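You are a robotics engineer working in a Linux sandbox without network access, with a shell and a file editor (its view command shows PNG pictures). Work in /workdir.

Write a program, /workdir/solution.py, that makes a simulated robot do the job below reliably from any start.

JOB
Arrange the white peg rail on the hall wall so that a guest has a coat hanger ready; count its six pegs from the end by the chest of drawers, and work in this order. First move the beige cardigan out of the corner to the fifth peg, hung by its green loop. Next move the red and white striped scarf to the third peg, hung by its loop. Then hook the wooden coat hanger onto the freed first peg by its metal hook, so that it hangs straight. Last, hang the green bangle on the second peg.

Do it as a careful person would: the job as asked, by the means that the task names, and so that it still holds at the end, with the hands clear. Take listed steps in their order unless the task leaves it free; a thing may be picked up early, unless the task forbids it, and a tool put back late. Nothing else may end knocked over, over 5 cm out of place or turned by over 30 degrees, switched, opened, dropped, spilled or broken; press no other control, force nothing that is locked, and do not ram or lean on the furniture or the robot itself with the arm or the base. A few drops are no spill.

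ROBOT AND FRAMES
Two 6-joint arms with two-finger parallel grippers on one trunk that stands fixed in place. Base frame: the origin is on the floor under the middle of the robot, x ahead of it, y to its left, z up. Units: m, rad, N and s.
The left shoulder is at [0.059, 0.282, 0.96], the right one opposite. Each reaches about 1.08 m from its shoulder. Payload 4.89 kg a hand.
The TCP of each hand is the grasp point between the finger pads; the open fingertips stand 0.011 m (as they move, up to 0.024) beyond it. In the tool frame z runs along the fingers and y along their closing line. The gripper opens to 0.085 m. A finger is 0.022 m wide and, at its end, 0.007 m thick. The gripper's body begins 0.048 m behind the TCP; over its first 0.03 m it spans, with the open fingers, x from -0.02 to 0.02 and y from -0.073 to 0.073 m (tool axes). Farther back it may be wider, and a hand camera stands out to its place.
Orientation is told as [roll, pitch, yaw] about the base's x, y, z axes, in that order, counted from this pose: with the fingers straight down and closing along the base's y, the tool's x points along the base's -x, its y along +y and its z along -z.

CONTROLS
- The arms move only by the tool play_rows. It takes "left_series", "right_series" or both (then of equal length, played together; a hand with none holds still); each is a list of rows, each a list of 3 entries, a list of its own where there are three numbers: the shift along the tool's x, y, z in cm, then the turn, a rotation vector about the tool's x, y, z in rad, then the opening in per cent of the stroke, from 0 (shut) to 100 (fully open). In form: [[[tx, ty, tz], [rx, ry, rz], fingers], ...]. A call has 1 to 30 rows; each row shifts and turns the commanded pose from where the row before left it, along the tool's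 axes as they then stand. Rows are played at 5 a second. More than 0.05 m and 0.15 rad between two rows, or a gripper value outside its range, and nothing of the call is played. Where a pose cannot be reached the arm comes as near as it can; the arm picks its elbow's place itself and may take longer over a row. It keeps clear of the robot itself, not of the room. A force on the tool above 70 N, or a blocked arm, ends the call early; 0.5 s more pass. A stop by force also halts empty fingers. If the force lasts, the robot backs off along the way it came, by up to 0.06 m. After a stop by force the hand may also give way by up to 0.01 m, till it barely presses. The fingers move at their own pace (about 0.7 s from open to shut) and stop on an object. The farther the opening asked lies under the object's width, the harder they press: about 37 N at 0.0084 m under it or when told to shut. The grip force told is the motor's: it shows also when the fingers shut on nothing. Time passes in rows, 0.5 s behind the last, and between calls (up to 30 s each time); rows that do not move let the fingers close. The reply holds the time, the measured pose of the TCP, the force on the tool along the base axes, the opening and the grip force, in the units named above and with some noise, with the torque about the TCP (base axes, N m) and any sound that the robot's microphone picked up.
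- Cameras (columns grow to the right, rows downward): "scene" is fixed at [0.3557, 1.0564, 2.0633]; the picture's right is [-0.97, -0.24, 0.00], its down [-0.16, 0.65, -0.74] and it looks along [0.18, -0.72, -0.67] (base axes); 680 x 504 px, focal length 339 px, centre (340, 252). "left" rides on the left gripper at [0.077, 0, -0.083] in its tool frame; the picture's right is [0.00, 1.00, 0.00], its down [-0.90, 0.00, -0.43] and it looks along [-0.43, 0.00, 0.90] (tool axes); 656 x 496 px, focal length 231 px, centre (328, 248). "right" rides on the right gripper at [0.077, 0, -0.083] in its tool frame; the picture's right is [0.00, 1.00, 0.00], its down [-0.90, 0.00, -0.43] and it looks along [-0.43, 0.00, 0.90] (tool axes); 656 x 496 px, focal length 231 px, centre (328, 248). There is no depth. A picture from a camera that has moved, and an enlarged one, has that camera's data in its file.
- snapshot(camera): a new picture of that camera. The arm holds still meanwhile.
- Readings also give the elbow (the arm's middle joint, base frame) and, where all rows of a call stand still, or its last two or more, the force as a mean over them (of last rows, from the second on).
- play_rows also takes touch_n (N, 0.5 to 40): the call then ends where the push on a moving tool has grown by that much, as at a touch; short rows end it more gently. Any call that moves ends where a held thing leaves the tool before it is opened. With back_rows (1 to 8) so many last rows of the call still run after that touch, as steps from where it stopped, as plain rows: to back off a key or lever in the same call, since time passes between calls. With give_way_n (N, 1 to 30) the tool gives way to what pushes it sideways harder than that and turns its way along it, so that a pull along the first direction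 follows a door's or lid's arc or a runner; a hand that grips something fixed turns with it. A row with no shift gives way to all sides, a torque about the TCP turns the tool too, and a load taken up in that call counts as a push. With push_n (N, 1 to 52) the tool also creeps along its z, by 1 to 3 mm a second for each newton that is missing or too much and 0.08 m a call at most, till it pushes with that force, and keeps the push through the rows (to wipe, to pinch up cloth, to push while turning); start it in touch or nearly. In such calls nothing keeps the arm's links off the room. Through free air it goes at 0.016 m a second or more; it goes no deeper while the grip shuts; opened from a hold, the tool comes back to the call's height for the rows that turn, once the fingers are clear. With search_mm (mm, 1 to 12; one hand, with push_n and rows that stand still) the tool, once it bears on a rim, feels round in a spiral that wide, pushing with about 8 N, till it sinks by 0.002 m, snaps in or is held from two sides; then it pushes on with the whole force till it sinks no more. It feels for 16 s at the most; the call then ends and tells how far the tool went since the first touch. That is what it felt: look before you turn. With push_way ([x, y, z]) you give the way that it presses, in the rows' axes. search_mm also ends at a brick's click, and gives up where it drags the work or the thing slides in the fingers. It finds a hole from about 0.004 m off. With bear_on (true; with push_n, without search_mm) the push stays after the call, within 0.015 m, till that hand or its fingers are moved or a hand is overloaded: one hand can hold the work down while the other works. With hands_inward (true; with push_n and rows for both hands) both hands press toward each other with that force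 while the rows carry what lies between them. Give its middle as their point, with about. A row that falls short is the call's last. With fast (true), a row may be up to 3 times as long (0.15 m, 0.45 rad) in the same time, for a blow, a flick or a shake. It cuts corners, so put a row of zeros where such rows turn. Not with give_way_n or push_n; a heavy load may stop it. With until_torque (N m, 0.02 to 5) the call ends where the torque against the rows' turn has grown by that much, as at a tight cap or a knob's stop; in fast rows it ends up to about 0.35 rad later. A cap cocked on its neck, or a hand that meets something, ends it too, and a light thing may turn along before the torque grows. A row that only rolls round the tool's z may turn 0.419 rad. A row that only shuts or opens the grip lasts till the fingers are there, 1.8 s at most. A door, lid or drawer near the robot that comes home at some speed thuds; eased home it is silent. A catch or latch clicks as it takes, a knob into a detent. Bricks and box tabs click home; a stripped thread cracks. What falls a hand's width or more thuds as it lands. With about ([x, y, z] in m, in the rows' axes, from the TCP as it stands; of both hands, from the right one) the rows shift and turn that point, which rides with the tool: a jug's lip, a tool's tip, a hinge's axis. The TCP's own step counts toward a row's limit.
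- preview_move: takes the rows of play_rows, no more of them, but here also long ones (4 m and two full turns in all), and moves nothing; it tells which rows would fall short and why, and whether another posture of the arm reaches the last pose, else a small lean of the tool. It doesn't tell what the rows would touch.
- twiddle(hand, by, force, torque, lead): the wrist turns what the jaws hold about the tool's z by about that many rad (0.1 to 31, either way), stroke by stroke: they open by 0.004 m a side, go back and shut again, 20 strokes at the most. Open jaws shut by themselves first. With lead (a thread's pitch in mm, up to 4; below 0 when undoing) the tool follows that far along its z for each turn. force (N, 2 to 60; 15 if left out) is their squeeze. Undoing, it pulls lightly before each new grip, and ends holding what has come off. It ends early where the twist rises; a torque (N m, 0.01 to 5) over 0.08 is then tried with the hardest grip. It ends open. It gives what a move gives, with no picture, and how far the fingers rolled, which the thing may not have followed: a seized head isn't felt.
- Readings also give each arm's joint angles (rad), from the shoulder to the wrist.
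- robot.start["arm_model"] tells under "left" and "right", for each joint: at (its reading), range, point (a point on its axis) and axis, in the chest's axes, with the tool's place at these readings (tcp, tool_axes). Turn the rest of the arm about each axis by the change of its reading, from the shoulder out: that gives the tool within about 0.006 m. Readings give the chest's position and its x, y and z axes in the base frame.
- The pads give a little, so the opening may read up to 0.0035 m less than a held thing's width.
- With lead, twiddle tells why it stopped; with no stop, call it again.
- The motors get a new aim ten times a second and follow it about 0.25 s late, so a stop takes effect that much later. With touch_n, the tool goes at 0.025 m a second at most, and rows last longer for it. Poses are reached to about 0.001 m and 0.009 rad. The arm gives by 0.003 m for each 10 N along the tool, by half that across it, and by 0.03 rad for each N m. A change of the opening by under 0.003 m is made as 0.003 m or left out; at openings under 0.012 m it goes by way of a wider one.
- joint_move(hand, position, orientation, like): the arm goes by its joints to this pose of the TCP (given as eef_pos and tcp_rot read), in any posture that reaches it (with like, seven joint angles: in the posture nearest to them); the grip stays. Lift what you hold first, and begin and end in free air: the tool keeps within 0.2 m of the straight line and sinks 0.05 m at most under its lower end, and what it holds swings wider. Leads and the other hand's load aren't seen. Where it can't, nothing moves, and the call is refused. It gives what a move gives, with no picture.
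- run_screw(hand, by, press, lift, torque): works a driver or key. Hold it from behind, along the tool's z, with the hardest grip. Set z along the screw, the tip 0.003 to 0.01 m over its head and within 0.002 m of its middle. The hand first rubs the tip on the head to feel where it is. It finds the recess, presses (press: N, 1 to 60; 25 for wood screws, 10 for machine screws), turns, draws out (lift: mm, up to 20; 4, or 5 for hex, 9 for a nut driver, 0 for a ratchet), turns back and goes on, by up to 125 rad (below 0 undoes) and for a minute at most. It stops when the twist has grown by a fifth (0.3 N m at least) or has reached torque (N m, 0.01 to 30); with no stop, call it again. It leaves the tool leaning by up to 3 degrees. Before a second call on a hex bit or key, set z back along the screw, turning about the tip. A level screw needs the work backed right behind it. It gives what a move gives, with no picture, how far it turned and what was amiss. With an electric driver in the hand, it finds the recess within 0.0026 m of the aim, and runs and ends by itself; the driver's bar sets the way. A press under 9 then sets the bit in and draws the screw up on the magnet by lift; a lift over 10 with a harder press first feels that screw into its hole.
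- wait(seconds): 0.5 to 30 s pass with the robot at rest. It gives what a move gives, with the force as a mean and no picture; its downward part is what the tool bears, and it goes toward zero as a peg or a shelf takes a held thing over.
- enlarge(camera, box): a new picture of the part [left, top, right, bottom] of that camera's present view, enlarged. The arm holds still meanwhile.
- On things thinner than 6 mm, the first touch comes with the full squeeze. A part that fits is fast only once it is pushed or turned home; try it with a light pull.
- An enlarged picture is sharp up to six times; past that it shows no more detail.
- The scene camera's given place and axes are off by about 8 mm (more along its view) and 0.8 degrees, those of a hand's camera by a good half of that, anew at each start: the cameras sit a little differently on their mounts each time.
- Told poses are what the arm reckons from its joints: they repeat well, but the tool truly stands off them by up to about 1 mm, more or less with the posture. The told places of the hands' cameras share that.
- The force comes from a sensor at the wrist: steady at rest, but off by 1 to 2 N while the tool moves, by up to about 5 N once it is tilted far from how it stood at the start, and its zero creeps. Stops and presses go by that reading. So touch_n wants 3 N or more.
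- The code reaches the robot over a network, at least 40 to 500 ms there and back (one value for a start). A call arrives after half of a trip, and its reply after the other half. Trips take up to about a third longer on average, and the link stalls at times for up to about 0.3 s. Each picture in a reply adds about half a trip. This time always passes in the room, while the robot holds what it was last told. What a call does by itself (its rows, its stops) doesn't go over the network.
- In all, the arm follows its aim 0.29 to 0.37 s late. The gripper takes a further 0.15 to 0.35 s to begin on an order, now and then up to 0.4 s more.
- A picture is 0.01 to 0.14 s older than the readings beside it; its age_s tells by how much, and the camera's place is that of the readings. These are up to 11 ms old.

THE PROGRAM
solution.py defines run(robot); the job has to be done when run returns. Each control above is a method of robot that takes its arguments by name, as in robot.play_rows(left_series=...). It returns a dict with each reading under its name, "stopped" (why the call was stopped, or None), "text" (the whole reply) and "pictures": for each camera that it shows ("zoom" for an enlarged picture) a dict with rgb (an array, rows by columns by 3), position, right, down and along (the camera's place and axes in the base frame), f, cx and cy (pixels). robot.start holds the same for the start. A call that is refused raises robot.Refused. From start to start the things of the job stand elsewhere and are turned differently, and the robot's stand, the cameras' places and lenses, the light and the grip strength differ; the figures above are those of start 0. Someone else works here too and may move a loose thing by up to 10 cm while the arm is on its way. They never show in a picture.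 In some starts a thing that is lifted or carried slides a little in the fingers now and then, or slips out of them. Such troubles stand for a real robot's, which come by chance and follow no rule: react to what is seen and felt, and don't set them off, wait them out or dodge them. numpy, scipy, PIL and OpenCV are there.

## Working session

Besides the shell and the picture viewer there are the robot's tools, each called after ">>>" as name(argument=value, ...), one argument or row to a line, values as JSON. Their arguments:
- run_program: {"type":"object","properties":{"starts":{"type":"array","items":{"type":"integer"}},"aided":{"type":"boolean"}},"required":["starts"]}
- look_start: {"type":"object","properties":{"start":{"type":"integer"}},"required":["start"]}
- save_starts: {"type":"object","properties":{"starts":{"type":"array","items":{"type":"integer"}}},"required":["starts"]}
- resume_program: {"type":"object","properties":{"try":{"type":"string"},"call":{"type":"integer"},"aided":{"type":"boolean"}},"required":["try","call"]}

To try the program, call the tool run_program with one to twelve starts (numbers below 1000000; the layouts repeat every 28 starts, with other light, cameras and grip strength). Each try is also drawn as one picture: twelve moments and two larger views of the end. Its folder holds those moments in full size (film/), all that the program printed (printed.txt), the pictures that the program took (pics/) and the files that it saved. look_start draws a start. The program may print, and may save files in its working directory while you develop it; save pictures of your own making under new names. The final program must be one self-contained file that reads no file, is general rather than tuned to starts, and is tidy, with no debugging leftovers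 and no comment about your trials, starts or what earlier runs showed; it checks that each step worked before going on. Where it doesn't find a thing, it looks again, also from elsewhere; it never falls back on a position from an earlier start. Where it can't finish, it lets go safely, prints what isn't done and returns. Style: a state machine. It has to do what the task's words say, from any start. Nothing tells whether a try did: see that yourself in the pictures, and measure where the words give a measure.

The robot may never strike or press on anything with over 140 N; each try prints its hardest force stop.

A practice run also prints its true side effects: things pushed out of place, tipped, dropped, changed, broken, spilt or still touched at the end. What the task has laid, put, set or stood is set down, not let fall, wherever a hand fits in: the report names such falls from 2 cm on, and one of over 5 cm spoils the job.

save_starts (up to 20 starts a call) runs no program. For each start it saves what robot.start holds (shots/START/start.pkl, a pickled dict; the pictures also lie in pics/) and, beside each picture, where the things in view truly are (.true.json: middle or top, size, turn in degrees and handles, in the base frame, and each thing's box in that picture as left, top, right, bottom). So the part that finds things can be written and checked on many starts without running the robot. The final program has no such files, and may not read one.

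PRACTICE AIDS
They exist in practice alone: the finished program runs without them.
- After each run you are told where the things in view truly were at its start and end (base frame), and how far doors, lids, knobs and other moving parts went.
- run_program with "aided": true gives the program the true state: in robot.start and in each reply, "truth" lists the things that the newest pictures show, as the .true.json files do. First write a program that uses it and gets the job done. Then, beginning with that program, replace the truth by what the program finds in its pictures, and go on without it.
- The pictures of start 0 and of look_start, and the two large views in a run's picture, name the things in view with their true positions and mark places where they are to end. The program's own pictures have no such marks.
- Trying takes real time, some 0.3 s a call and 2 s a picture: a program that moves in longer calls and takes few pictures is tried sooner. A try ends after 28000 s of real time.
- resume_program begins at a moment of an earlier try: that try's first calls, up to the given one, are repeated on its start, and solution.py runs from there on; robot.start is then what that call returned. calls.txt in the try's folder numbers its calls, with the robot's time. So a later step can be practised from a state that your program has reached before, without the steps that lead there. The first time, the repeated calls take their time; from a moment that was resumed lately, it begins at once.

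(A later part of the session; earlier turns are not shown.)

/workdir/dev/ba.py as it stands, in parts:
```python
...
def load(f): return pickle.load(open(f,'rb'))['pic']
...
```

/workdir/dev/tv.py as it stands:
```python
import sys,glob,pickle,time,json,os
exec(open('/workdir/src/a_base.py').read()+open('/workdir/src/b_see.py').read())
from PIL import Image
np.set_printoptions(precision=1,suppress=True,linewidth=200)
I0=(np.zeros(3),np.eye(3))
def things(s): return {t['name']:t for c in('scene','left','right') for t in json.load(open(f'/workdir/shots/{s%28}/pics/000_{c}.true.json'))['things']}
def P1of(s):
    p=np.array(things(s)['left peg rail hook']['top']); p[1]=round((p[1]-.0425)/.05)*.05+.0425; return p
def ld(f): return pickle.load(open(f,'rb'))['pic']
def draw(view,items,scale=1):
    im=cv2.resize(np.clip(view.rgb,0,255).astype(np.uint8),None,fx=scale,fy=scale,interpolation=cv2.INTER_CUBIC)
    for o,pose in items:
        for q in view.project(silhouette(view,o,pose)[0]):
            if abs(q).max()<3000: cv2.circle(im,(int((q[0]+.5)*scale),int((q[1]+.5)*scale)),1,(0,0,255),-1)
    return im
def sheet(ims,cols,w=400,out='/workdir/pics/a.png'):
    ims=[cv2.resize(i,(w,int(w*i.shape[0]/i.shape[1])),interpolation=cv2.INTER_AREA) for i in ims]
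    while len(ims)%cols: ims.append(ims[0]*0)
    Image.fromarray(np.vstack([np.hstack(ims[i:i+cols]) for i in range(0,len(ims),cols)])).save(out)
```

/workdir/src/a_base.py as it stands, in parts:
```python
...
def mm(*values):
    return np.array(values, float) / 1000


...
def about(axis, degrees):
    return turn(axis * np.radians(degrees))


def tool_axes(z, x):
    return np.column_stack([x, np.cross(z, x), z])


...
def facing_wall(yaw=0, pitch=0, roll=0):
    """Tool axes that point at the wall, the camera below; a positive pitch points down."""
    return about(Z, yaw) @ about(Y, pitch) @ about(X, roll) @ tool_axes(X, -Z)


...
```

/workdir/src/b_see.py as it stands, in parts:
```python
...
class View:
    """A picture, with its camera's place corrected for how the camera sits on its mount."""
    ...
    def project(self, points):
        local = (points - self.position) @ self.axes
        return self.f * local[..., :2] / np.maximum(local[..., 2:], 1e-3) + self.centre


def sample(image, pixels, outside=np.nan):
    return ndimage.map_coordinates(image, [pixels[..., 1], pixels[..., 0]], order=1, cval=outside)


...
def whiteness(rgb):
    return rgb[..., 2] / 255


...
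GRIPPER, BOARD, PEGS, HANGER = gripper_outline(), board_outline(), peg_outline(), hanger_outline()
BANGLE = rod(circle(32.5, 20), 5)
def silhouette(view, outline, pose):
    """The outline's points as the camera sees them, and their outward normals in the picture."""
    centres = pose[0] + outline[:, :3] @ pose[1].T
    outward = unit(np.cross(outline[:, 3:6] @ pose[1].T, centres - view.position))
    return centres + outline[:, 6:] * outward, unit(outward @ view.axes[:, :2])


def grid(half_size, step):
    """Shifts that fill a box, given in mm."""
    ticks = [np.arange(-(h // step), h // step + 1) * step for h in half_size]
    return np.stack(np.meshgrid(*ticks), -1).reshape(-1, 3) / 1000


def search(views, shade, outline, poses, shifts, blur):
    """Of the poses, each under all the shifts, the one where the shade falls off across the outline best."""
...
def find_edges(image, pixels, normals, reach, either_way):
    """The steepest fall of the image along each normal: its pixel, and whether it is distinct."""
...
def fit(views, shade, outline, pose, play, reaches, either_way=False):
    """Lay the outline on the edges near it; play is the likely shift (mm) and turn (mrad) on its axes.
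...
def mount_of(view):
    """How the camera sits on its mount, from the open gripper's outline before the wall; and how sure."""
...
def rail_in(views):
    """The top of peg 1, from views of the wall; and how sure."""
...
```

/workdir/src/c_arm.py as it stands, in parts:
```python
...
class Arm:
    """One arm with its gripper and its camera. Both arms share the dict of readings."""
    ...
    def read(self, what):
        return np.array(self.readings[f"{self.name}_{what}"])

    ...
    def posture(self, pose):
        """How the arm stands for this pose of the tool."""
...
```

>>> run_program(
  starts=[0,1,2,3,4,5,6,9,14,16,20,25],
  aided=true,
)

```text
start 0: the program ran to its end; ended at 25 s after 15 calls; force stops 0; side effects: none; picture: runs/026_start0/film.png
truly, at the start (base frame, m): cardigan middle [0.701, -0.56, 1.118], turned 86.0 degrees; fifth peg rail hook top [0.746, -0.408, 1.563], turned -90.0 degrees; scarf middle [0.733, 0.082, 1.116], turned -90.0 degrees; third peg rail hook top [0.746, -0.158, 1.563], turned -90.0 degrees; wooden hanger middle [0.482, 0.591, 0.807], turned -174.0 degrees; left peg rail hook top [0.746, 0.092, 1.563], turned -90.0 degrees; bangle middle [0.625, 0.269, 0.806], turned -104.0 degrees; second peg rail hook top [0.746, -0.033, 1.563], turned -90.0 degrees
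truly, at the end (base frame, m): cardigan middle [0.701, -0.56, 1.118], turned 86.0 degrees; fifth peg rail hook top [0.746, -0.408, 1.563], turned -90.0 degrees; scarf middle [0.733, 0.082, 1.116], turned -90.0 degrees; third peg rail hook top [0.746, -0.158, 1.563], turned -90.0 degrees; wooden hanger middle [0.482, 0.591, 0.807], turned -174.0 degrees; left peg rail hook top [0.746, 0.092, 1.563], turned -90.0 degrees; bangle middle [0.625, 0.269, 0.806], turned -104.0 degrees; second peg rail hook top [0.746, -0.033, 1.563], turned -90.0 degrees

start 1: the program ran to its end; ended at 30 s after 15 calls; force stops 0; side effects: none; picture: runs/026_start1/film.png
truly, at the start (base frame, m): cardigan middle [0.751, -0.51, 1.118], turned 86.0 degrees; fifth peg rail hook top [0.796, -0.357, 1.563], turned -90.0 degrees; scarf middle [0.783, 0.132, 1.116], turned -90.0 degrees; third peg rail hook top [0.796, -0.107, 1.563], turned -90.0 degrees; wooden hanger middle [0.489, 0.52, 0.807], turned 90.0 degrees; left peg rail hook top [0.796, 0.143, 1.563], turned -90.0 degrees; bangle middle [0.667, 0.617, 0.806], turned -21.0 degrees; second peg rail hook top [0.796, 0.018, 1.563], turned -90.0 degrees
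truly, at the end (base frame, m): cardigan middle [0.751, -0.51, 1.118], turned 86.0 degrees; fifth peg rail hook top [0.796, -0.357, 1.563], turned -90.0 degrees; scarf middle [0.783, 0.132, 1.116], turned -90.0 degrees; third peg rail hook top [0.796, -0.107, 1.563], turned -90.0 degrees; wooden hanger middle [0.489, 0.52, 0.807], turned 90.0 degrees; left peg rail hook top [0.796, 0.143, 1.563], turned -90.0 degrees; bangle middle [0.667, 0.617, 0.806], turned -21.0 degrees; second peg rail hook top [0.796, 0.018, 1.563], turned -90.0 degrees

start 2: the program ran to its end; ended at 30 s after 15 calls; force stops 0; side effects: none; picture: runs/026_start2/film.png
truly, at the start (base frame, m): cardigan middle [0.751, -0.46, 1.118], turned 86.0 degrees; fifth peg rail hook top [0.796, -0.307, 1.563], turned -90.0 degrees; scarf middle [0.783, 0.182, 1.116], turned -90.0 degrees; third peg rail hook top [0.796, -0.057, 1.563], turned -90.0 degrees; wooden hanger middle [0.489, 0.57, 0.807], turned 90.0 degrees; left peg rail hook top [0.796, 0.193, 1.563], turned -90.0 degrees; bangle middle [0.791, 0.561, 0.806], turned 31.0 degrees; second peg rail hook top [0.796, 0.068, 1.563], turned -90.0 degrees
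truly, at the end (base frame, m): cardigan middle [0.751, -0.46, 1.118], turned 86.0 degrees; fifth peg rail hook top [0.796, -0.307, 1.563], turned -90.0 degrees; scarf middle [0.783, 0.182, 1.116], turned -90.0 degrees; third peg rail hook top [0.796, -0.057, 1.563], turned -90.0 degrees; wooden hanger middle [0.489, 0.57, 0.807], turned 90.0 degrees; left peg rail hook top [0.796, 0.193, 1.563], turned -90.0 degrees; bangle middle [0.791, 0.561, 0.806], turned 31.0 degrees; second peg rail hook top [0.796, 0.068, 1.563], turned -90.0 degrees

start 3: the program ran to its end; ended at 25 s after 15 calls; force stops 0; side effects: none; picture: runs/026_start3/film.png
truly, at the start (base frame, m): cardigan middle [0.701, -0.51, 1.118], turned 86.0 degrees; fifth peg rail hook top [0.746, -0.357, 1.563], turned -90.0 degrees; scarf middle [0.733, 0.132, 1.116], turned -90.0 degrees; third peg rail hook top [0.746, -0.107, 1.563], turned -90.0 degrees; wooden hanger middle [0.538, 0.737, 0.807], turned 155.0 degrees; left peg rail hook top [0.746, 0.143, 1.563], turned -90.0 degrees; bangle middle [0.39, 0.393, 0.806], turned -7.0 degrees; second peg rail hook top [0.746, 0.018, 1.563], turned -90.0 degrees
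truly, at the end (base frame, m): cardigan middle [0.701, -0.51, 1.118], turned 86.0 degrees; fifth peg rail hook top [0.746, -0.357, 1.563], turned -90.0 degrees; scarf middle [0.733, 0.132, 1.116], turned -90.0 degrees; third peg rail hook top [0.746, -0.107, 1.563], turned -90.0 degrees; wooden hanger middle [0.538, 0.737, 0.807], turned 155.0 degrees; left peg rail hook top [0.746, 0.143, 1.563], turned -90.0 degrees; bangle middle [0.39, 0.393, 0.806], turned -7.0 degrees; second peg rail hook top [0.746, 0.018, 1.563], turned -90.0 degrees

start 4: the program ran to its end; ended at 28 s after 15 calls; force stops 0; side effects: none; picture: runs/026_start4/film.png
truly, at the start (base frame, m): cardigan middle [0.801, -0.56, 1.118], turned 86.0 degrees; fifth peg rail hook top [0.846, -0.408, 1.563], turned -90.0 degrees; scarf middle [0.833, 0.082, 1.116], turned -90.0 degrees; third peg rail hook top [0.846, -0.158, 1.563], turned -90.0 degrees; wooden hanger middle [0.516, 0.597, 0.807], turned 100.0 degrees; left peg rail hook top [0.846, 0.092, 1.563], turned -90.0 degrees; bangle middle [0.634, 0.29, 0.806], turned 79.0 degrees; second peg rail hook top [0.846, -0.033, 1.563], turned -90.0 degrees
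truly, at the end (base frame, m): cardigan middle [0.801, -0.56, 1.118], turned 86.0 degrees; fifth peg rail hook top [0.846, -0.408, 1.563], turned -90.0 degrees; scarf middle [0.833, 0.082, 1.116], turned -90.0 degrees; third peg rail hook top [0.846, -0.158, 1.563], turned -90.0 degrees; wooden hanger middle [0.516, 0.597, 0.807], turned 100.0 degrees; left peg rail hook top [0.846, 0.092, 1.563], turned -90.0 degrees; bangle middle [0.634, 0.29, 0.806], turned 79.0 degrees; second peg rail hook top [0.846, -0.033, 1.563], turned -90.0 degrees

start 5: the program ran to its end; ended at 25 s after 15 calls; force stops 0; side effects: none; picture: runs/026_start5/film.png
truly, at the start (base frame, m): cardigan middle [0.701, -0.46, 1.118], turned 86.0 degrees; fifth peg rail hook top [0.746, -0.307, 1.563], turned -90.0 degrees; scarf middle [0.733, 0.182, 1.116], turned -90.0 degrees; third peg rail hook top [0.746, -0.057, 1.563], turned -90.0 degrees; wooden hanger middle [0.432, 0.675, 0.807], turned -76.0 degrees; left peg rail hook top [0.746, 0.193, 1.563], turned -90.0 degrees; bangle middle [0.707, 0.577, 0.806], turned 101.0 degrees; second peg rail hook top [0.746, 0.068, 1.563], turned -90.0 degrees
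truly, at the end (base frame, m): cardigan middle [0.701, -0.46, 1.118], turned 86.0 degrees; fifth peg rail hook top [0.746, -0.307, 1.563], turned -90.0 degrees; scarf middle [0.733, 0.182, 1.116], turned -90.0 degrees; third peg rail hook top [0.746, -0.057, 1.563], turned -90.0 degrees; wooden hanger middle [0.432, 0.675, 0.807], turned -76.0 degrees; left peg rail hook top [0.746, 0.193, 1.563], turned -90.0 degrees; bangle middle [0.707, 0.577, 0.806], turned 101.0 degrees; second peg rail hook top [0.746, 0.068, 1.563], turned -90.0 degrees

start 6: the program ran to its end; ended at 29 s after 15 calls; force stops 0; side effects: none; picture: runs/026_start6/film.png
truly, at the start (base frame, m): cardigan middle [0.751, -0.51, 1.118], turned 86.0 degrees; fifth peg rail hook top [0.796, -0.357, 1.563], turned -90.0 degrees; scarf middle [0.783, 0.132, 1.116], turned -90.0 degrees; third peg rail hook top [0.796, -0.107, 1.563], turned -90.0 degrees; wooden hanger middle [0.571, 0.572, 0.807], turned -1.0 degrees; left peg rail hook top [0.796, 0.143, 1.563], turned -90.0 degrees; bangle middle [0.713, 0.369, 0.806], turned -125.0 degrees; second peg rail hook top [0.796, 0.018, 1.563], turned -90.0 degrees
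truly, at the end (base frame, m): cardigan middle [0.751, -0.51, 1.118], turned 86.0 degrees; fifth peg rail hook top [0.796, -0.357, 1.563], turned -90.0 degrees; scarf middle [0.783, 0.132, 1.116], turned -90.0 degrees; third peg rail hook top [0.796, -0.107, 1.563], turned -90.0 degrees; wooden hanger middle [0.571, 0.572, 0.807], turned -1.0 degrees; left peg rail hook top [0.796, 0.143, 1.563], turned -90.0 degrees; bangle middle [0.713, 0.369, 0.806], turned -125.0 degrees; second peg rail hook top [0.796, 0.018, 1.563], turned -90.0 degrees

start 9: the program ran to its end; ended at 27 s after 15 calls; force stops 0; side effects: none; picture: runs/026_start9/film.png
truly, at the start (base frame, m): cardigan middle [0.801, -0.46, 1.118], turned 86.0 degrees; fifth peg rail hook top [0.846, -0.307, 1.563], turned -90.0 degrees; scarf middle [0.833, 0.182, 1.116], turned -90.0 degrees; third peg rail hook top [0.846, -0.057, 1.563], turned -90.0 degrees; wooden hanger middle [0.553, 0.502, 0.807], turned 95.0 degrees; left peg rail hook top [0.846, 0.193, 1.563], turned -90.0 degrees; bangle middle [0.789, 0.622, 0.806], turned -4.0 degrees; second peg rail hook top [0.846, 0.068, 1.563], turned -90.0 degrees
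truly, at the end (base frame, m): cardigan middle [0.801, -0.46, 1.118], turned 86.0 degrees; fifth peg rail hook top [0.846, -0.307, 1.563], turned -90.0 degrees; scarf middle [0.833, 0.182, 1.116], turned -90.0 degrees; third peg rail hook top [0.846, -0.057, 1.563], turned -90.0 degrees; wooden hanger middle [0.553, 0.502, 0.807], turned 95.0 degrees; left peg rail hook top [0.846, 0.193, 1.563], turned -90.0 degrees; bangle middle [0.789, 0.622, 0.806], turned -4.0 degrees; second peg rail hook top [0.846, 0.068, 1.563], turned -90.0 degrees

start 14: the program ran to its end; ended at 27 s after 15 calls; force stops 0; side effects: none; picture: runs/026_start14/film.png
truly, at the start (base frame, m): cardigan middle [0.851, -0.61, 1.118], turned 86.0 degrees; fifth peg rail hook top [0.896, -0.457, 1.563], turned -90.0 degrees; scarf middle [0.883, 0.032, 1.116], turned -90.0 degrees; third peg rail hook top [0.896, -0.207, 1.563], turned -90.0 degrees; wooden hanger middle [0.583, 0.406, 0.807], turned 94.0 degrees; left peg rail hook top [0.896, 0.043, 1.563], turned -90.0 degrees; bangle middle [0.785, 0.499, 0.806], turned 46.0 degrees; second peg rail hook top [0.896, -0.082, 1.563], turned -90.0 degrees
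truly, at the end (base frame, m): cardigan middle [0.851, -0.61, 1.118], turned 86.0 degrees; fifth peg rail hook top [0.896, -0.457, 1.563], turned -90.0 degrees; scarf middle [0.883, 0.032, 1.116], turned -90.0 degrees; third peg rail hook top [0.896, -0.207, 1.563], turned -90.0 degrees; wooden hanger middle [0.583, 0.406, 0.807], turned 94.0 degrees; left peg rail hook top [0.896, 0.043, 1.563], turned -90.0 degrees; bangle middle [0.785, 0.499, 0.806], turned 46.0 degrees; second peg rail hook top [0.896, -0.082, 1.563], turned -90.0 degrees

start 16: the program ran to its end; ended at 27 s after 15 calls; force stops 0; side effects: none; picture: runs/026_start16/film.png
truly, at the start (base frame, m): cardigan middle [0.751, -0.51, 1.118], turned 86.0 degrees; fifth peg rail hook top [0.796, -0.357, 1.563], turned -90.0 degrees; scarf middle [0.783, 0.132, 1.116], turned -90.0 degrees; third peg rail hook top [0.796, -0.107, 1.563], turned -90.0 degrees; wooden hanger middle [0.545, 0.641, 0.807], turned 80.0 degrees; left peg rail hook top [0.796, 0.143, 1.563], turned -90.0 degrees; bangle middle [0.773, 0.594, 0.806], turned -87.0 degrees; second peg rail hook top [0.796, 0.018, 1.563], turned -90.0 degrees
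truly, at the end (base frame, m): cardigan middle [0.751, -0.51, 1.118], turned 86.0 degrees; fifth peg rail hook top [0.796, -0.357, 1.563], turned -90.0 degrees; scarf middle [0.783, 0.132, 1.116], turned -90.0 degrees; third peg rail hook top [0.796, -0.107, 1.563], turned -90.0 degrees; wooden hanger middle [0.545, 0.641, 0.807], turned 80.0 degrees; left peg rail hook top [0.796, 0.143, 1.563], turned -90.0 degrees; bangle middle [0.773, 0.594, 0.806], turned -87.0 degrees; second peg rail hook top [0.796, 0.018, 1.563], turned -90.0 degrees

start 20: the program ran to its end; ended at 31 s after 15 calls; force stops 0; side effects: none; picture: runs/026_start20/film.png
truly, at the start (base frame, m): cardigan middle [0.801, -0.51, 1.118], turned 86.0 degrees; fifth peg rail hook top [0.846, -0.357, 1.563], turned -90.0 degrees; scarf middle [0.833, 0.132, 1.116], turned -90.0 degrees; third peg rail hook top [0.846, -0.107, 1.563], turned -90.0 degrees; wooden hanger middle [0.598, 0.668, 0.807], turned 172.0 degrees; left peg rail hook top [0.846, 0.143, 1.563], turned -90.0 degrees; bangle middle [0.734, 0.339, 0.806], turned -171.0 degrees; second peg rail hook top [0.846, 0.018, 1.563], turned -90.0 degrees
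truly, at the end (base frame, m): cardigan middle [0.801, -0.51, 1.118], turned 86.0 degrees; fifth peg rail hook top [0.846, -0.357, 1.563], turned -90.0 degrees; scarf middle [0.833, 0.132, 1.116], turned -90.0 degrees; third peg rail hook top [0.846, -0.107, 1.563], turned -90.0 degrees; wooden hanger middle [0.598, 0.668, 0.807], turned 172.0 degrees; left peg rail hook top [0.846, 0.143, 1.563], turned -90.0 degrees; bangle middle [0.734, 0.339, 0.806], turned -171.0 degrees; second peg rail hook top [0.846, 0.018, 1.563], turned -90.0 degrees

start 25: the program ran to its end; ended at 30 s after 15 calls; force stops 0; side effects: none; picture: runs/026_start25/film.png
truly, at the start (base frame, m): cardigan middle [0.701, -0.46, 1.118], turned 86.0 degrees; fifth peg rail hook top [0.746, -0.307, 1.563], turned -90.0 degrees; scarf middle [0.733, 0.182, 1.116], turned -90.0 degrees; third peg rail hook top [0.746, -0.057, 1.563], turned -90.0 degrees; wooden hanger middle [0.413, 0.612, 0.807], turned 91.0 degrees; left peg rail hook top [0.746, 0.193, 1.563], turned -90.0 degrees; bangle middle [0.697, 0.428, 0.806], turned 86.0 degrees; second peg rail hook top [0.746, 0.068, 1.563], turned -90.0 degrees
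truly, at the end (base frame, m): cardigan middle [0.701, -0.46, 1.118], turned 86.0 degrees; fifth peg rail hook top [0.746, -0.307, 1.563], turned -90.0 degrees; scarf middle [0.733, 0.182, 1.116], turned -90.0 degrees; third peg rail hook top [0.746, -0.057, 1.563], turned -90.0 degrees; wooden hanger middle [0.413, 0.612, 0.807], turned 91.0 degrees; left peg rail hook top [0.746, 0.193, 1.563], turned -90.0 degrees; bangle middle [0.697, 0.428, 0.806], turned 86.0 degrees; second peg rail hook top [0.746, 0.068, 1.563], turned -90.0 degrees
```

```bash
cd /workdir; cat > dev/t1.py <<'E'
exec(open('/workdir/dev/tv.py').read())
M={}; ims=[]
for d in sorted(glob.glob('runs/026_*')):
    s=int(d.split('start')[1]); V=[]; t=time.time(); o=''
    for h in 'lr':
        P=ld(f'{d}/{h}.pkl'); m,sh=mount_of(View(P,I0)); V.append(View(P,m)); M[s,h]=m
        o+=f' {sh:.2f}'
    p,sc=rail_in(V); M[s]=p
    print(s,o,(p-P1of(s))*1000,round(sc,2),round(time.time()-t,1))
    if s in(0,14): ims+=[draw(v,[(BOARD,(p,np.eye(3)))]) for v in V]+[ld(f'{d}/{h}.pkl')['rgb'] for h in('c1','c2','s1','s2')]
pickle.dump(M,open('dev/M26.pkl','wb')); sheet(ims,3,560)
E
python dev/t1.py
```

```text
0  0.98 0.98 [-1.8  0.7  1.3] 0.61 3.8
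1  0.95 0.92 [-1.7 -0.8  1.1] 0.68 3.5
14  0.98 0.98 [-2.4  1.5  2.1] 0.68 3.6
16  0.94 0.95 [-4.9 -1.1  1. ] 0.68 3.6
2  0.96 0.96 [-3.6  0.3  0.7] 0.76 3.7
20  0.96 0.97 [6.8 2.1 0.5] 0.68 3.7
25  0.96 0.99 [-0.8  1.   0.5] 0.71 3.7
3  0.93 0.95 [-2.1  0.9  0.5] 0.63 3.7
4  0.98 0.94 [-1.3  0.3  0.6] 0.67 3.6
5  0.95 0.98 [-4.  -0.9  1.4] 0.69 3.6
6  0.98 0.95 [-1.3  0.1  1.1] 0.66 3.7
9  0.96 0.95 [0.2 0.6 0.4] 0.79 3.5
```

View /workdir/pics/a.png

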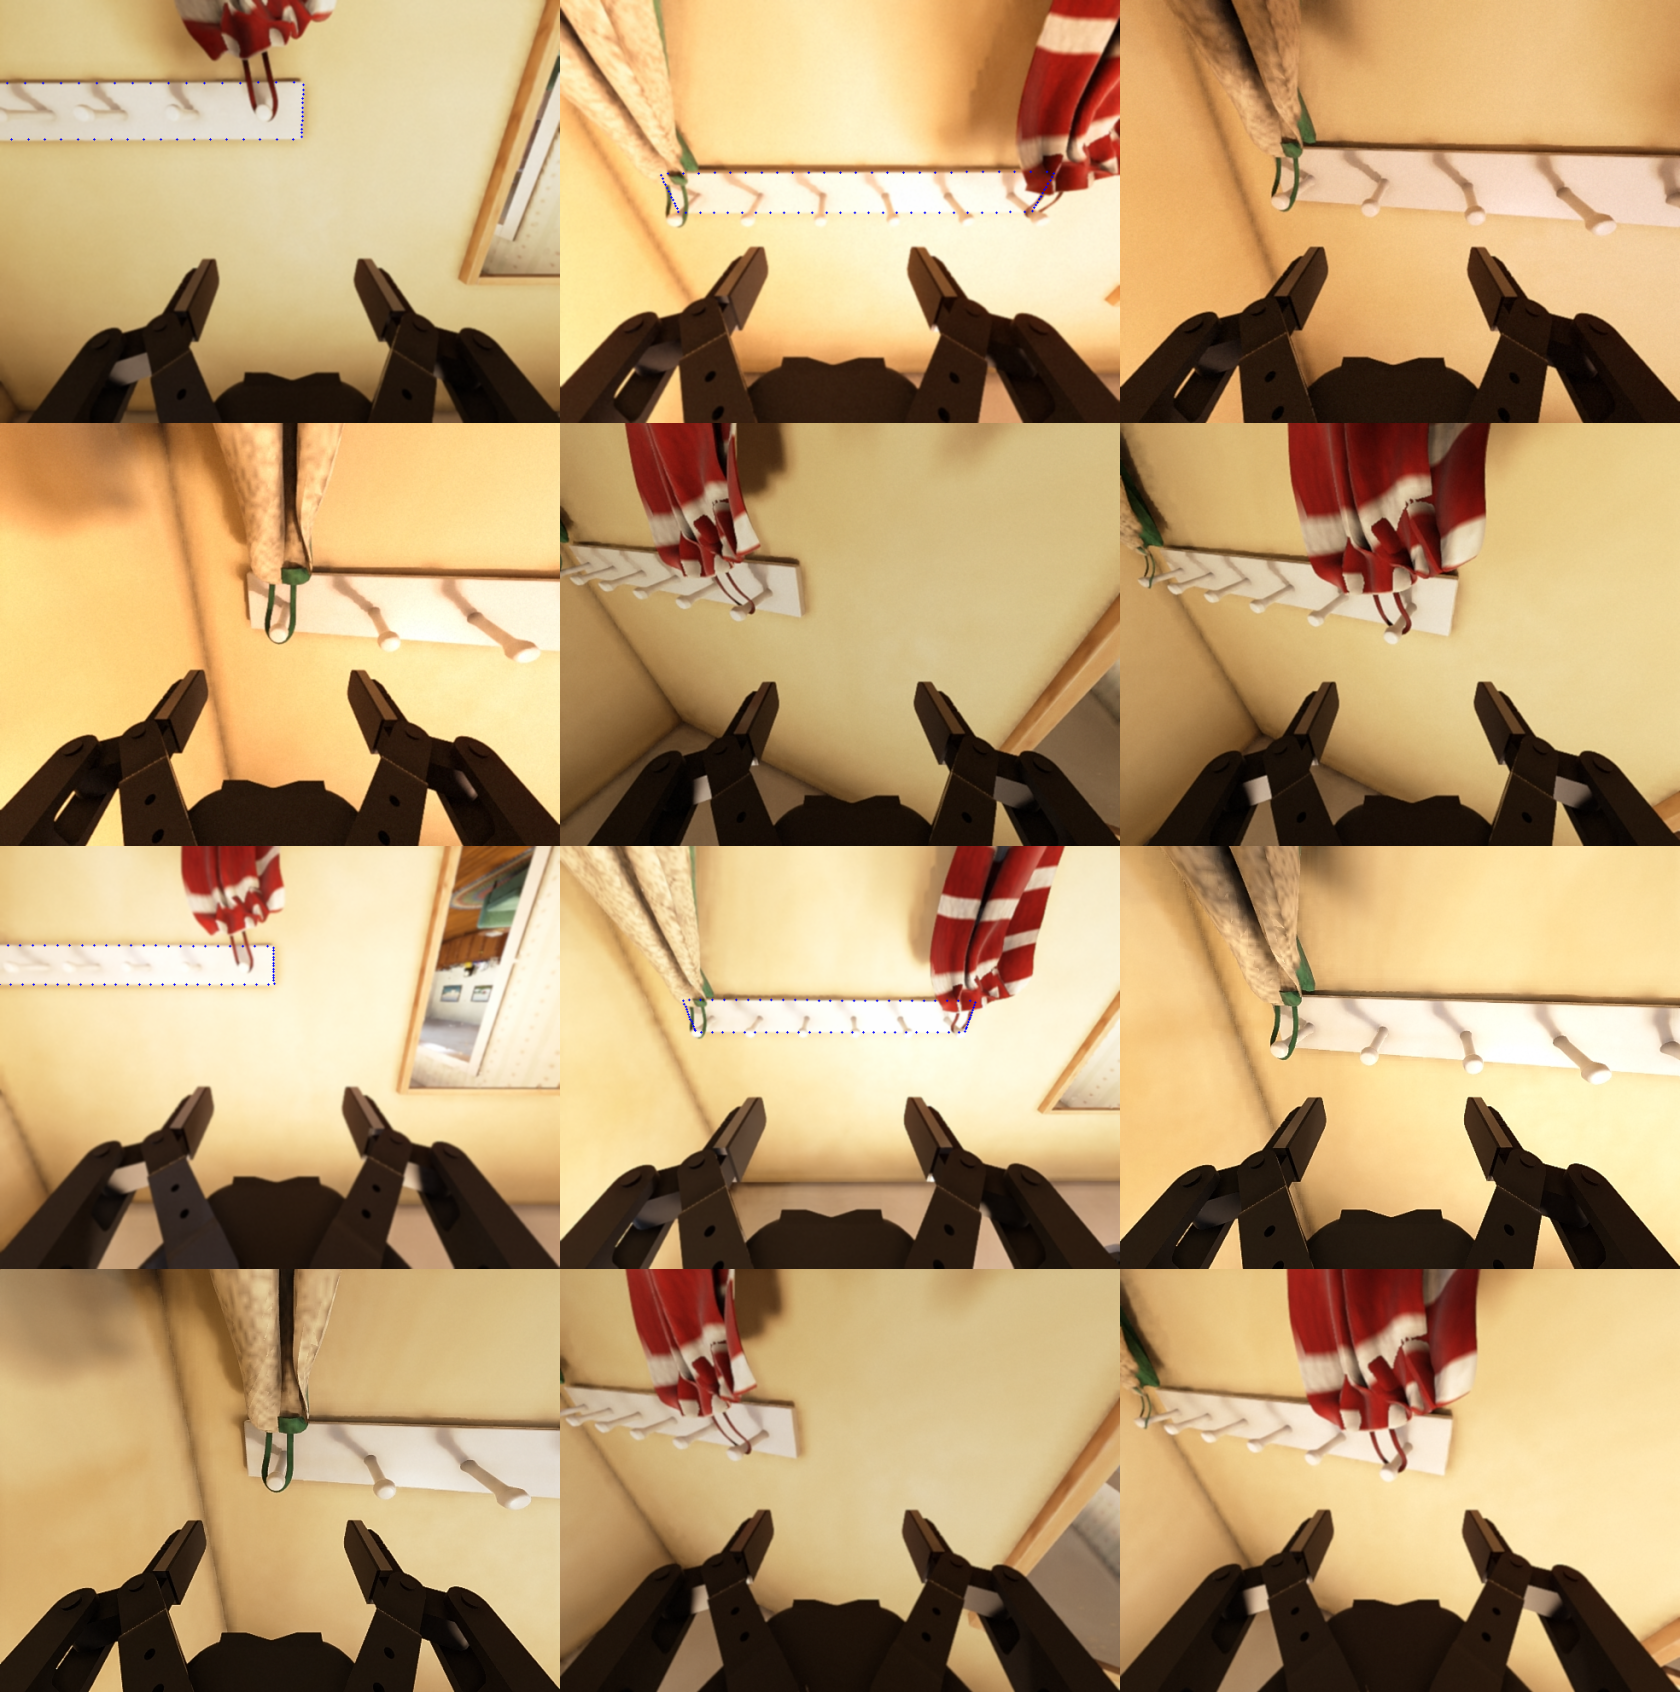

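```bash
cd /workdir; cat > dev/t2.py <<'E'
exec(open('/workdir/dev/tv.py').read())
M=pickle.load(open('dev/M26.pkl','rb'))
for d in sorted(glob.glob('runs/026_*')):
    s=int(d.split('start')[1]); V={n:View(ld(f'{d}/{n}.pkl'),M[s,'r' if n[0] in 'rc' else 'l']) for n in('l','r','c1','c2','s1','s2')}
    o=''
    for names in(('l','r'),('l','r','c1','c2'),V.keys()):
        q,sh=fit([V[n] for n in names],whiteness,BOARD,(M[s],np.eye(3)),(20,20,20,0,0,0),(4,3,2)); o+=f' {(q[0]-P1of(s))*1000} {sh:.2f}'
    # residual per edge at truth
    for n,v in V.items():
        pts,nr=silhouette(v,BOARD,(P1of(s),np.eye(3))); px=v.project(pts); e,ok=find_edges(whiteness(v.rgb),px,nr,4,False); g=((e-px)*nr).sum(1)
        top=BOARD[:,2]>.0269; bot=BOARD[:,2]<-.0614
        o+=f' {n} {np.median(g[top&ok]):+.1f} {np.median(g[bot&ok]):+.1f}'
    print(s,o)
E
python dev/t2.py
```

```text
0  [-1.8  0.7  1.2] 0.61 [-1.3  0.5  1.1] 0.52 [-2.2  0.7  0.9] 0.59 l +1.3 -0.2 r +1.3 -0.8 c1 +1.2 -0.4 c2 +1.2 -0.9 s1 +1.1 -0.7 s2 +1.3 -0.9
1  [-1.9 -0.8  1.1] 0.69 [-1.1 -0.4  0.9] 0.54 [-1.4  0.2  0.9] 0.59 l +1.1 +0.2 r +1.0 -0.8 c1 +1.3 -0.6 c2 +1.1 -0.3 s1 +0.9 -0.7 s2 +0.9 -0.8
14  [-2.4  1.5  2.1] 0.68 [-0.2  0.   1.8] 0.54 [-0.8 -0.3  1.5] 0.60 l +1.2 -0.6 r +1.3 -1.2 c1 +1.6 -1.4 c2 +1.1 -0.9 s1 +0.9 -0.3 s2 +1.1 -0.3
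16  [-5.  -1.1  1. ] 0.62 [-4.5  1.9  1. ] 0.49 [-3.9  1.5  0.9] 0.54 l +0.6 +0.5 r +1.6 -1.5 c1 +2.1 -1.8 c2 +1.8 -1.6 s1 +1.2 -1.0 s2 +0.8 -0.8
2  [-3.8  0.1  0.7] 0.70 [-2.5  0.9  1. ] 0.55 [-1.9  1.   0.9] 0.62 l +0.6 +0.6 r +1.1 -1.2 c1 +1.4 -1.2 c2 +1.4 -1.4 s1 +0.6 -0.4 s2 +0.6 -0.4
20  [7.1 2.4 0.5] 0.66 [ 6.9 -2.1  0.5] 0.54 [6.2 1.1 0.5] 0.37 l +1.2 -0.7 r -0.8 +1.2 c1 -1.0 +1.7 c2 -1.0 +1.3 s1 +0.6 -0.3 s2 +0.9 -0.7
25  [-0.8  0.8  0.6] 0.70 [-0.5  1.   0.4] 0.56 [-2.8  0.8  0.2] 0.56 l +1.1 +0.4 r +0.3 -0.2 c1 +0.3 +0.1 c2 +0.8 -1.0 s1 +1.0 -0.8 s2 +0.8 -0.6
3  [-2.1  0.9  0.4] 0.61 [-2.1  1.   0.3] 0.52 [-1.5  1.2  0.6] 0.58 l +0.9 +0.6 r +0.8 -0.6 c1 +0.8 -0.6 c2 +0.5 -0.5 s1 +0.7 -0.9 s2 +0.6 -0.7
4  [-1.2  0.2  0.6] 0.71 [-0.9  0.1  0.6] 0.57 [-2.1  0.5  0.3] 0.62 l +0.6 +0.2 r +0.6 -0.4 c1 +0.6 -0.3 c2 +0.5 -0.5 s1 +0.7 -0.7 s2 +0.7 -0.5
5  [-4.1 -0.9  1.4] 0.72 [-4.  -0.8  1.2] 0.56 [-2.7 -0.8  1. ] 0.56 l +1.0 +0.2 r +1.6 -1.7 c1 +1.6 -1.4 c2 +1.5 -1.7 s1 +0.5 -0.1 s2 +0.8 -0.5
6  [-1.4  0.1  1.1] 0.68 [-0.8  0.2  1. ] 0.55 [-1.9  0.4  0.9] 0.59 l +1.2 -0.0 r +1.0 -0.7 c1 +1.1 -0.8 c2 +1.0 -0.7 s1 +1.2 -1.0 s2 +1.0 -0.8
9  [0.2 0.6 0.5] 0.78 [-0.2  0.5  0.8] 0.59 [-2.2  0.6  0.4] 0.62 l +0.6 +0.4 r +0.3 -0.3 c1 +1.0 -0.8 c2 +0.8 -0.6 s1 +0.9 -0.5 s2 +1.0 -0.6
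```

```bash
cd /workdir; cat > dev/t3.py <<'E'
exec(open('/workdir/dev/tv.py').read())
M=pickle.load(open('dev/M26.pkl','rb'))
xs=np.arange(-55,10,.5); ys=np.arange(-35,35,.5); zs=np.arange(-56,22,2.)
G=np.stack(np.meshgrid(xs,ys,zs,indexing='ij'),-1)/1000
for k,names,shade in((6,('r','c1','c2'),darkness),(1,('l','s1','s2'),darkness)):
    acc={n:0 for n in names}
    for d in sorted(glob.glob('runs/026_*')):
        s=int(d.split('start')[1])
        for n in names:
            v=View(ld(f'{d}/{n}.pkl'),M[s,'r' if n[0] in 'rc' else 'l']); g=v.rgb[...,1]; im=1-g/cv2.morphologyEx(g,cv2.MORPH_CLOSE,np.ones((15,15)))
            acc[n]=acc[n]+sample(cv2.GaussianBlur(im,(0,0),1),v.project(G+P1of(s)-(k-1)*.125*Y),0)/12
    A=np.prod(list(acc.values()),0)**(1/3)
    for j,z in enumerate(zs):
        if z%6 and z<0: continue
        o=''
        for m in(ys<-1,ys>=-1):
            B=A[:,:,j]*m; i=np.unravel_index(B.argmax(),B.shape); o+=f'  ({xs[i[0]]:.1f},{ys[i[1]]:.1f}) {B.max():.2f}'
        print(k,z,o)
E
python dev/t3.py
```

```text
6 -54.0   (-12.5,-11.5) 0.53  (-11.5,14.5) 0.49
6 -48.0   (-8.5,-14.5) 0.56  (-9.0,12.5) 0.50
6 -42.0   (-12.0,-13.5) 0.55  (-11.5,13.0) 0.50
6 -36.0   (-14.0,-14.0) 0.56  (-11.5,13.0) 0.50
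6 -30.0   (-17.0,-14.5) 0.58  (-15.5,14.0) 0.53
6 -24.0   (-20.5,-15.0) 0.69  (-21.5,15.5) 0.55
6 -18.0   (-25.0,-15.5) 0.72  (-24.5,15.0) 0.59
6 -12.0   (-28.0,-16.5) 0.72  (-30.0,15.0) 0.59
6 -6.0   (-26.5,-19.0) 0.53  (-30.0,13.0) 0.57
6 0.0   (-5.5,-5.5) 0.42  (-34.0,13.0) 0.45
6 2.0   (-3.0,-7.5) 0.42  (-35.5,12.0) 0.41
6 4.0   (0.0,-10.0) 0.41  (-36.0,11.0) 0.38
6 6.0   (9.5,-22.5) 0.43  (-36.5,9.5) 0.35
6 8.0   (9.5,-23.0) 0.46  (-37.0,7.5) 0.31
6 10.0   (9.5,-23.5) 0.48  (-36.0,5.5) 0.29
6 12.0   (9.5,-24.0) 0.47  (-34.5,2.5) 0.26
6 14.0   (9.5,-24.5) 0.44  (-32.0,-0.5) 0.24
6 16.0   (9.5,-25.0) 0.41  (-29.0,-1.0) 0.20
6 18.0   (9.5,-25.0) 0.37  (8.0,9.0) 0.15
6 20.0   (9.5,-25.0) 0.33  (9.5,9.0) 0.15
1 -54.0   (-39.0,-19.0) 0.72  (-37.5,8.0) 0.73
1 -48.0   (-37.5,-19.0) 0.73  (-36.5,9.5) 0.71
1 -42.0   (-36.0,-18.0) 0.69  (-35.0,11.5) 0.69
1 -36.0   (-34.5,-17.0) 0.65  (-32.0,13.0) 0.67
1 -30.0   (-32.0,-16.5) 0.61  (-29.0,15.0) 0.65
1 -24.0   (-29.0,-15.5) 0.60  (-25.0,16.0) 0.63
1 -18.0   (-25.5,-14.0) 0.64  (-22.5,17.0) 0.68
1 -12.0   (-22.0,-12.5) 0.73  (-22.5,17.0) 0.68
1 -6.0   (-18.5,-12.0) 0.51  (-24.0,15.5) 0.60
1 0.0   (-18.5,-8.0) 0.27  (-20.5,12.0) 0.40
1 2.0   (-17.0,-6.5) 0.20  (-18.0,10.0) 0.34
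1 4.0   (-8.5,-1.5) 0.16  (-14.5,7.0) 0.28
1 6.0   (-6.5,-3.5) 0.15  (-13.0,5.0) 0.19
1 8.0   (9.5,-25.0) 0.14  (-9.0,2.0) 0.12
1 10.0   (9.5,-24.5) 0.13  (-6.5,-1.0) 0.09
1 12.0   (9.5,-23.0) 0.12  (2.5,2.0) 0.08
1 14.0   (9.5,-22.0) 0.12  (6.0,1.5) 0.07
1 16.0   (9.5,-22.5) 0.12  (9.0,0.5) 0.07
1 18.0   (9.5,-24.0) 0.12  (9.5,-1.0) 0.06
1 20.0   (9.5,-29.0) 0.11  (9.5,-1.0) 0.05
```

```bash
cd /workdir; cat > dev/t4.py <<'E'
exec(open('/workdir/dev/tv.py').read()); exec(open('src/c_arm.py').read())
L,R=Arm(None,'left',{}),Arm(None,'right',{})
print(Counter(tuple(np.round(P1of(s)[:2],4).tolist()) for s in range(28)))
print(Counter((tuple(np.round(d['left_eef_pos'],2).tolist()),tuple(np.round(d['right_eef_pos'],2).tolist()),round(d['chest position'][2],3)) for d in [pickle.load(open(f'shots/{s}/start.pkl','rb')) for s in range(28)]))
for x in(.746,.846,.896):
  for y in(.0425,.0925,.1425,.1925):
    peg=lambda k,*d: np.array([x,y,1.563])-(k-1)*.125*Y+mm(*d)
    o=' '.join(f"{a.name[0]}{k} {a.posture((peg(k,-36,13*a.side,-22),facing_wall(-22*a.side,-6))).stretch:.3f}" for a in(L,R) for k in(1,2,3))
    o+=' C '+' '.join(f"{R.posture((peg(k,-24,0,-20),facing_wall(-10))).stretch:.3f}" for k in(6,5))
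    o+=' B '+' '.join(f"{L.posture((peg(2,-14,0,-22)-facing_wall(w,w/6,120)@mm(0,33,20),facing_wall(w,w/6,120))).stretch:.3f}" for w in(0,-16,-28))
    G=tool_axes(-Z,about(Z,28)@X)
    for t in(26,0):
        H=about(X,t)@np.column_stack([-Y,Z,-X]); o+=f" H {L.posture((peg(1,31,0,-22)+H@(mm(-72,-15.2,17.5)-mm(.5,86.5,0)),H@G)).stretch:.3f}"
    print(x,y,o)
E
python dev/t4.py
```

```text
Counter({(0.796, 0.1425): 8, (0.796, 0.1925): 4, (0.746, 0.0925): 3, (0.746, 0.1925): 3, (0.846, 0.1425): 3, (0.796, 0.0925): 2, (0.846, 0.1925): 2, (0.746, 0.1425): 1, (0.846, 0.0925): 1, (0.896, 0.0425): 1})
Counter({((0.51, 0.28, 1.23), (0.32, -0.52, 1.23), 0.96): 7, ((0.51, 0.28, 1.23), (0.51, -0.28, 1.23), 0.96): 6, ((0.51, 0.28, 1.23), (0.3, -0.54, 1.23), 0.96): 4, ((0.51, 0.28, 1.23), (0.33, -0.52, 1.23), 0.96): 2, ((0.51, 0.28, 1.23), (0.34, -0.5, 1.23), 0.96): 2, ((0.51, 0.28, 1.23), (0.32, -0.53, 1.23), 0.96): 2, ((0.51, 0.28, 1.23), (0.34, -0.49, 1.23), 0.96): 1, ((0.51, 0.28, 1.23), (0.33, -0.51, 1.23), 0.96): 1, ((0.51, 0.28, 1.23), (0.3, -0.55, 1.23), 0.96): 1, ((0.51, 0.28, 1.23), (0.38, -0.65, 1.23), 0.96): 1, ((0.51, 0.28, 1.23), (0.31, -0.54, 1.23), 0.96): 1})
0.746 0.0425 l1 0.677 l2 0.738 l3 0.814 r1 0.716 r2 0.661 r3 0.628 C 0.640 0.628 B 0.769 0.732 0.718 H 0.664 H 0.654
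0.746 0.0925 l1 0.658 l2 0.711 l3 0.782 r1 0.743 r2 0.681 r3 0.638 C 0.632 0.631 B 0.738 0.704 0.693 H 0.645 H 0.633
0.746 0.1425 l1 0.642 l2 0.688 l3 0.752 r1 0.772 r2 0.704 r3 0.653 C 0.629 0.637 B 0.710 0.679 0.672 H 0.630 H 0.614
0.746 0.1925 l1 0.631 l2 0.667 l3 0.724 r1 0.804 r2 0.729 r3 0.671 C 0.629 0.647 B 0.684 0.658 0.653 H 0.619 H 0.599
0.846 0.0425 l1 0.745 l2 0.801 l3 0.871 r1 0.781 r2 0.731 r3 0.701 C 0.710 0.700 B 0.826 0.795 0.786 H 0.736 H 0.728
0.846 0.0925 l1 0.728 l2 0.776 l3 0.841 r1 0.806 r2 0.749 r3 0.711 C 0.703 0.702 B 0.798 0.769 0.763 H 0.720 H 0.708
0.846 0.1425 l1 0.714 l2 0.755 l3 0.814 r1 0.833 r2 0.770 r3 0.724 C 0.700 0.707 B 0.772 0.747 0.744 H 0.706 H 0.692
0.846 0.1925 l1 0.704 l2 0.736 l3 0.788 r1 0.862 r2 0.793 r3 0.740 C 0.700 0.717 B 0.748 0.727 0.727 H 0.696 H 0.679
0.896 0.0425 l1 0.782 l2 0.835 l3 0.902 r1 0.816 r2 0.769 r3 0.740 C 0.748 0.738 B 0.858 0.829 0.822 H 0.775 H 0.767
0.896 0.0925 l1 0.766 l2 0.812 l3 0.874 r1 0.840 r2 0.786 r3 0.749 C 0.741 0.740 B 0.831 0.805 0.801 H 0.759 H 0.748
0.896 0.1425 l1 0.753 l2 0.791 l3 0.847 r1 0.866 r2 0.805 r3 0.761 C 0.738 0.745 B 0.806 0.783 0.782 H 0.746 H 0.733
0.896 0.1925 l1 0.743 l2 0.774 l3 0.823 r1 0.894 r2 0.828 r3 0.777 C 0.738 0.754 B 0.783 0.764 0.767 H 0.737 H 0.720
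```

```bash
cd /workdir; cat > dev/t5.py <<'E'
exec(open('/workdir/dev/tv.py').read())
M=pickle.load(open('dev/M26.pkl','rb')); ims=[]
for d in sorted(glob.glob('runs/026_*')):
    s=int(d.split('start')[1]); v=View(ld(f'{d}/table.pkl'),M[s,'l']); T=things(s); c=P1of(s)+mm(-200,520,-756); o=''; items=[]
    for name,O,shade,yaws,step,blur in(('wooden hanger',HANGER,paleness,range(0,360,4),8,2.5),('bangle',BANGLE,greenness,[0],4,1.5)):
        t=time.time()
        p,sc=search([v],shade,O,[(c,about(Z,y)) for y in yaws],grid((240,420,0),step),blur)
        q,sh=fit([v],shade,O,p,(10,10,0,0,0,50),(5,3)); items.append((O,q))
        yaw=np.degrees(np.arctan2(q[1][1,0],q[1][0,0]))
        o+=f' | {sc:.2f} {sh:.2f} {(q[0]-T[name]["centre"])*1000} {(yaw-T[name]["yaw"]+180)%360-180:.1f} {time.time()-t:.1f}s'
        # best elsewhere
        S=grid((240,420,0),step); S=S[np.linalg.norm(c+S-q[0],axis=1)>.06]
        o+=f' 2nd {search([v],shade,O,[(c,about(Z,y)) for y in yaws],S,blur)[1]:.2f}'
    print(s,o); ims.append(draw(v,items))
sheet(ims,4,420)
E
python dev/t5.py
```

```text
0  | 0.87 0.84 [ 2.5 -0.1 -0. ] 0.8 4.2s 2nd 0.44 | 0.97 0.78 [0.6 0.  1. ] 104.0 0.1s 2nd 0.36
1  | 0.79 0.95 [ 0.   0.5 -0. ] -0.1 4.0s 2nd 0.43 | 0.96 0.62 [ 2.5 -0.3  1. ] 21.0 0.2s 2nd 0.40
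14  | 0.87 1.00 [-0.1  0.8 -0. ] 0.1 4.1s 2nd 0.44 | 0.97 0.88 [0.9 1.4 1. ] -46.0 0.2s 2nd 0.41
16  | 0.90 0.99 [-0.8  0.7 -0. ] 0.1 3.9s 2nd 0.38 | 0.97 0.75 [0.8 0.1 1. ] 87.0 0.2s 2nd 0.36
2  | 0.76 0.98 [-1.1  0.9 -0. ] 0.2 4.2s 2nd 0.44 | 0.95 0.78 [1.7 1.3 1. ] -31.0 0.1s 2nd 0.34
20  | 0.95 0.84 [ 0.8  0.3 -0. ] 0.1 3.9s 2nd 0.42 | 0.82 0.65 [-0.1  1.9  1. ] 171.0 0.1s 2nd 0.38
25  | 0.91 0.96 [-2.3  0.8 -0. ] -0.3 4.3s 2nd 0.38 | 0.82 0.68 [1.5 1.7 1. ] -86.0 0.1s 2nd 0.47
3  | 0.87 0.92 [-2.2 -0.  -0. ] -0.8 4.1s 2nd 0.39 | 0.94 0.50 [ 1.  -1.2  1. ] 7.0 0.2s 2nd 0.40
4  | 0.84 0.96 [-1.3  1.4 -0. ] 0.2 4.2s 2nd 0.38 | 0.95 0.60 [0.4 0.  1. ] -79.0 0.1s 2nd 0.34
5  | 0.91 0.84 [ 0.8  5.4 -0. ] 1.0 4.3s 2nd 0.39 | 0.96 0.57 [2.3 0.8 1. ] -101.0 0.1s 2nd 0.32
6  | 0.87 0.87 [ 1.9  2.3 -0. ] 0.2 4.0s 2nd 0.37 | 0.64 0.62 [1.  1.5 1. ] 125.0 0.1s 2nd 0.41
9  | 0.86 0.95 [-1.  -0.9 -0. ] 0.1 4.4s 2nd 0.43 | 0.97 0.78 [0.  0.6 1. ] 4.1 0.1s 2nd 0.37
```

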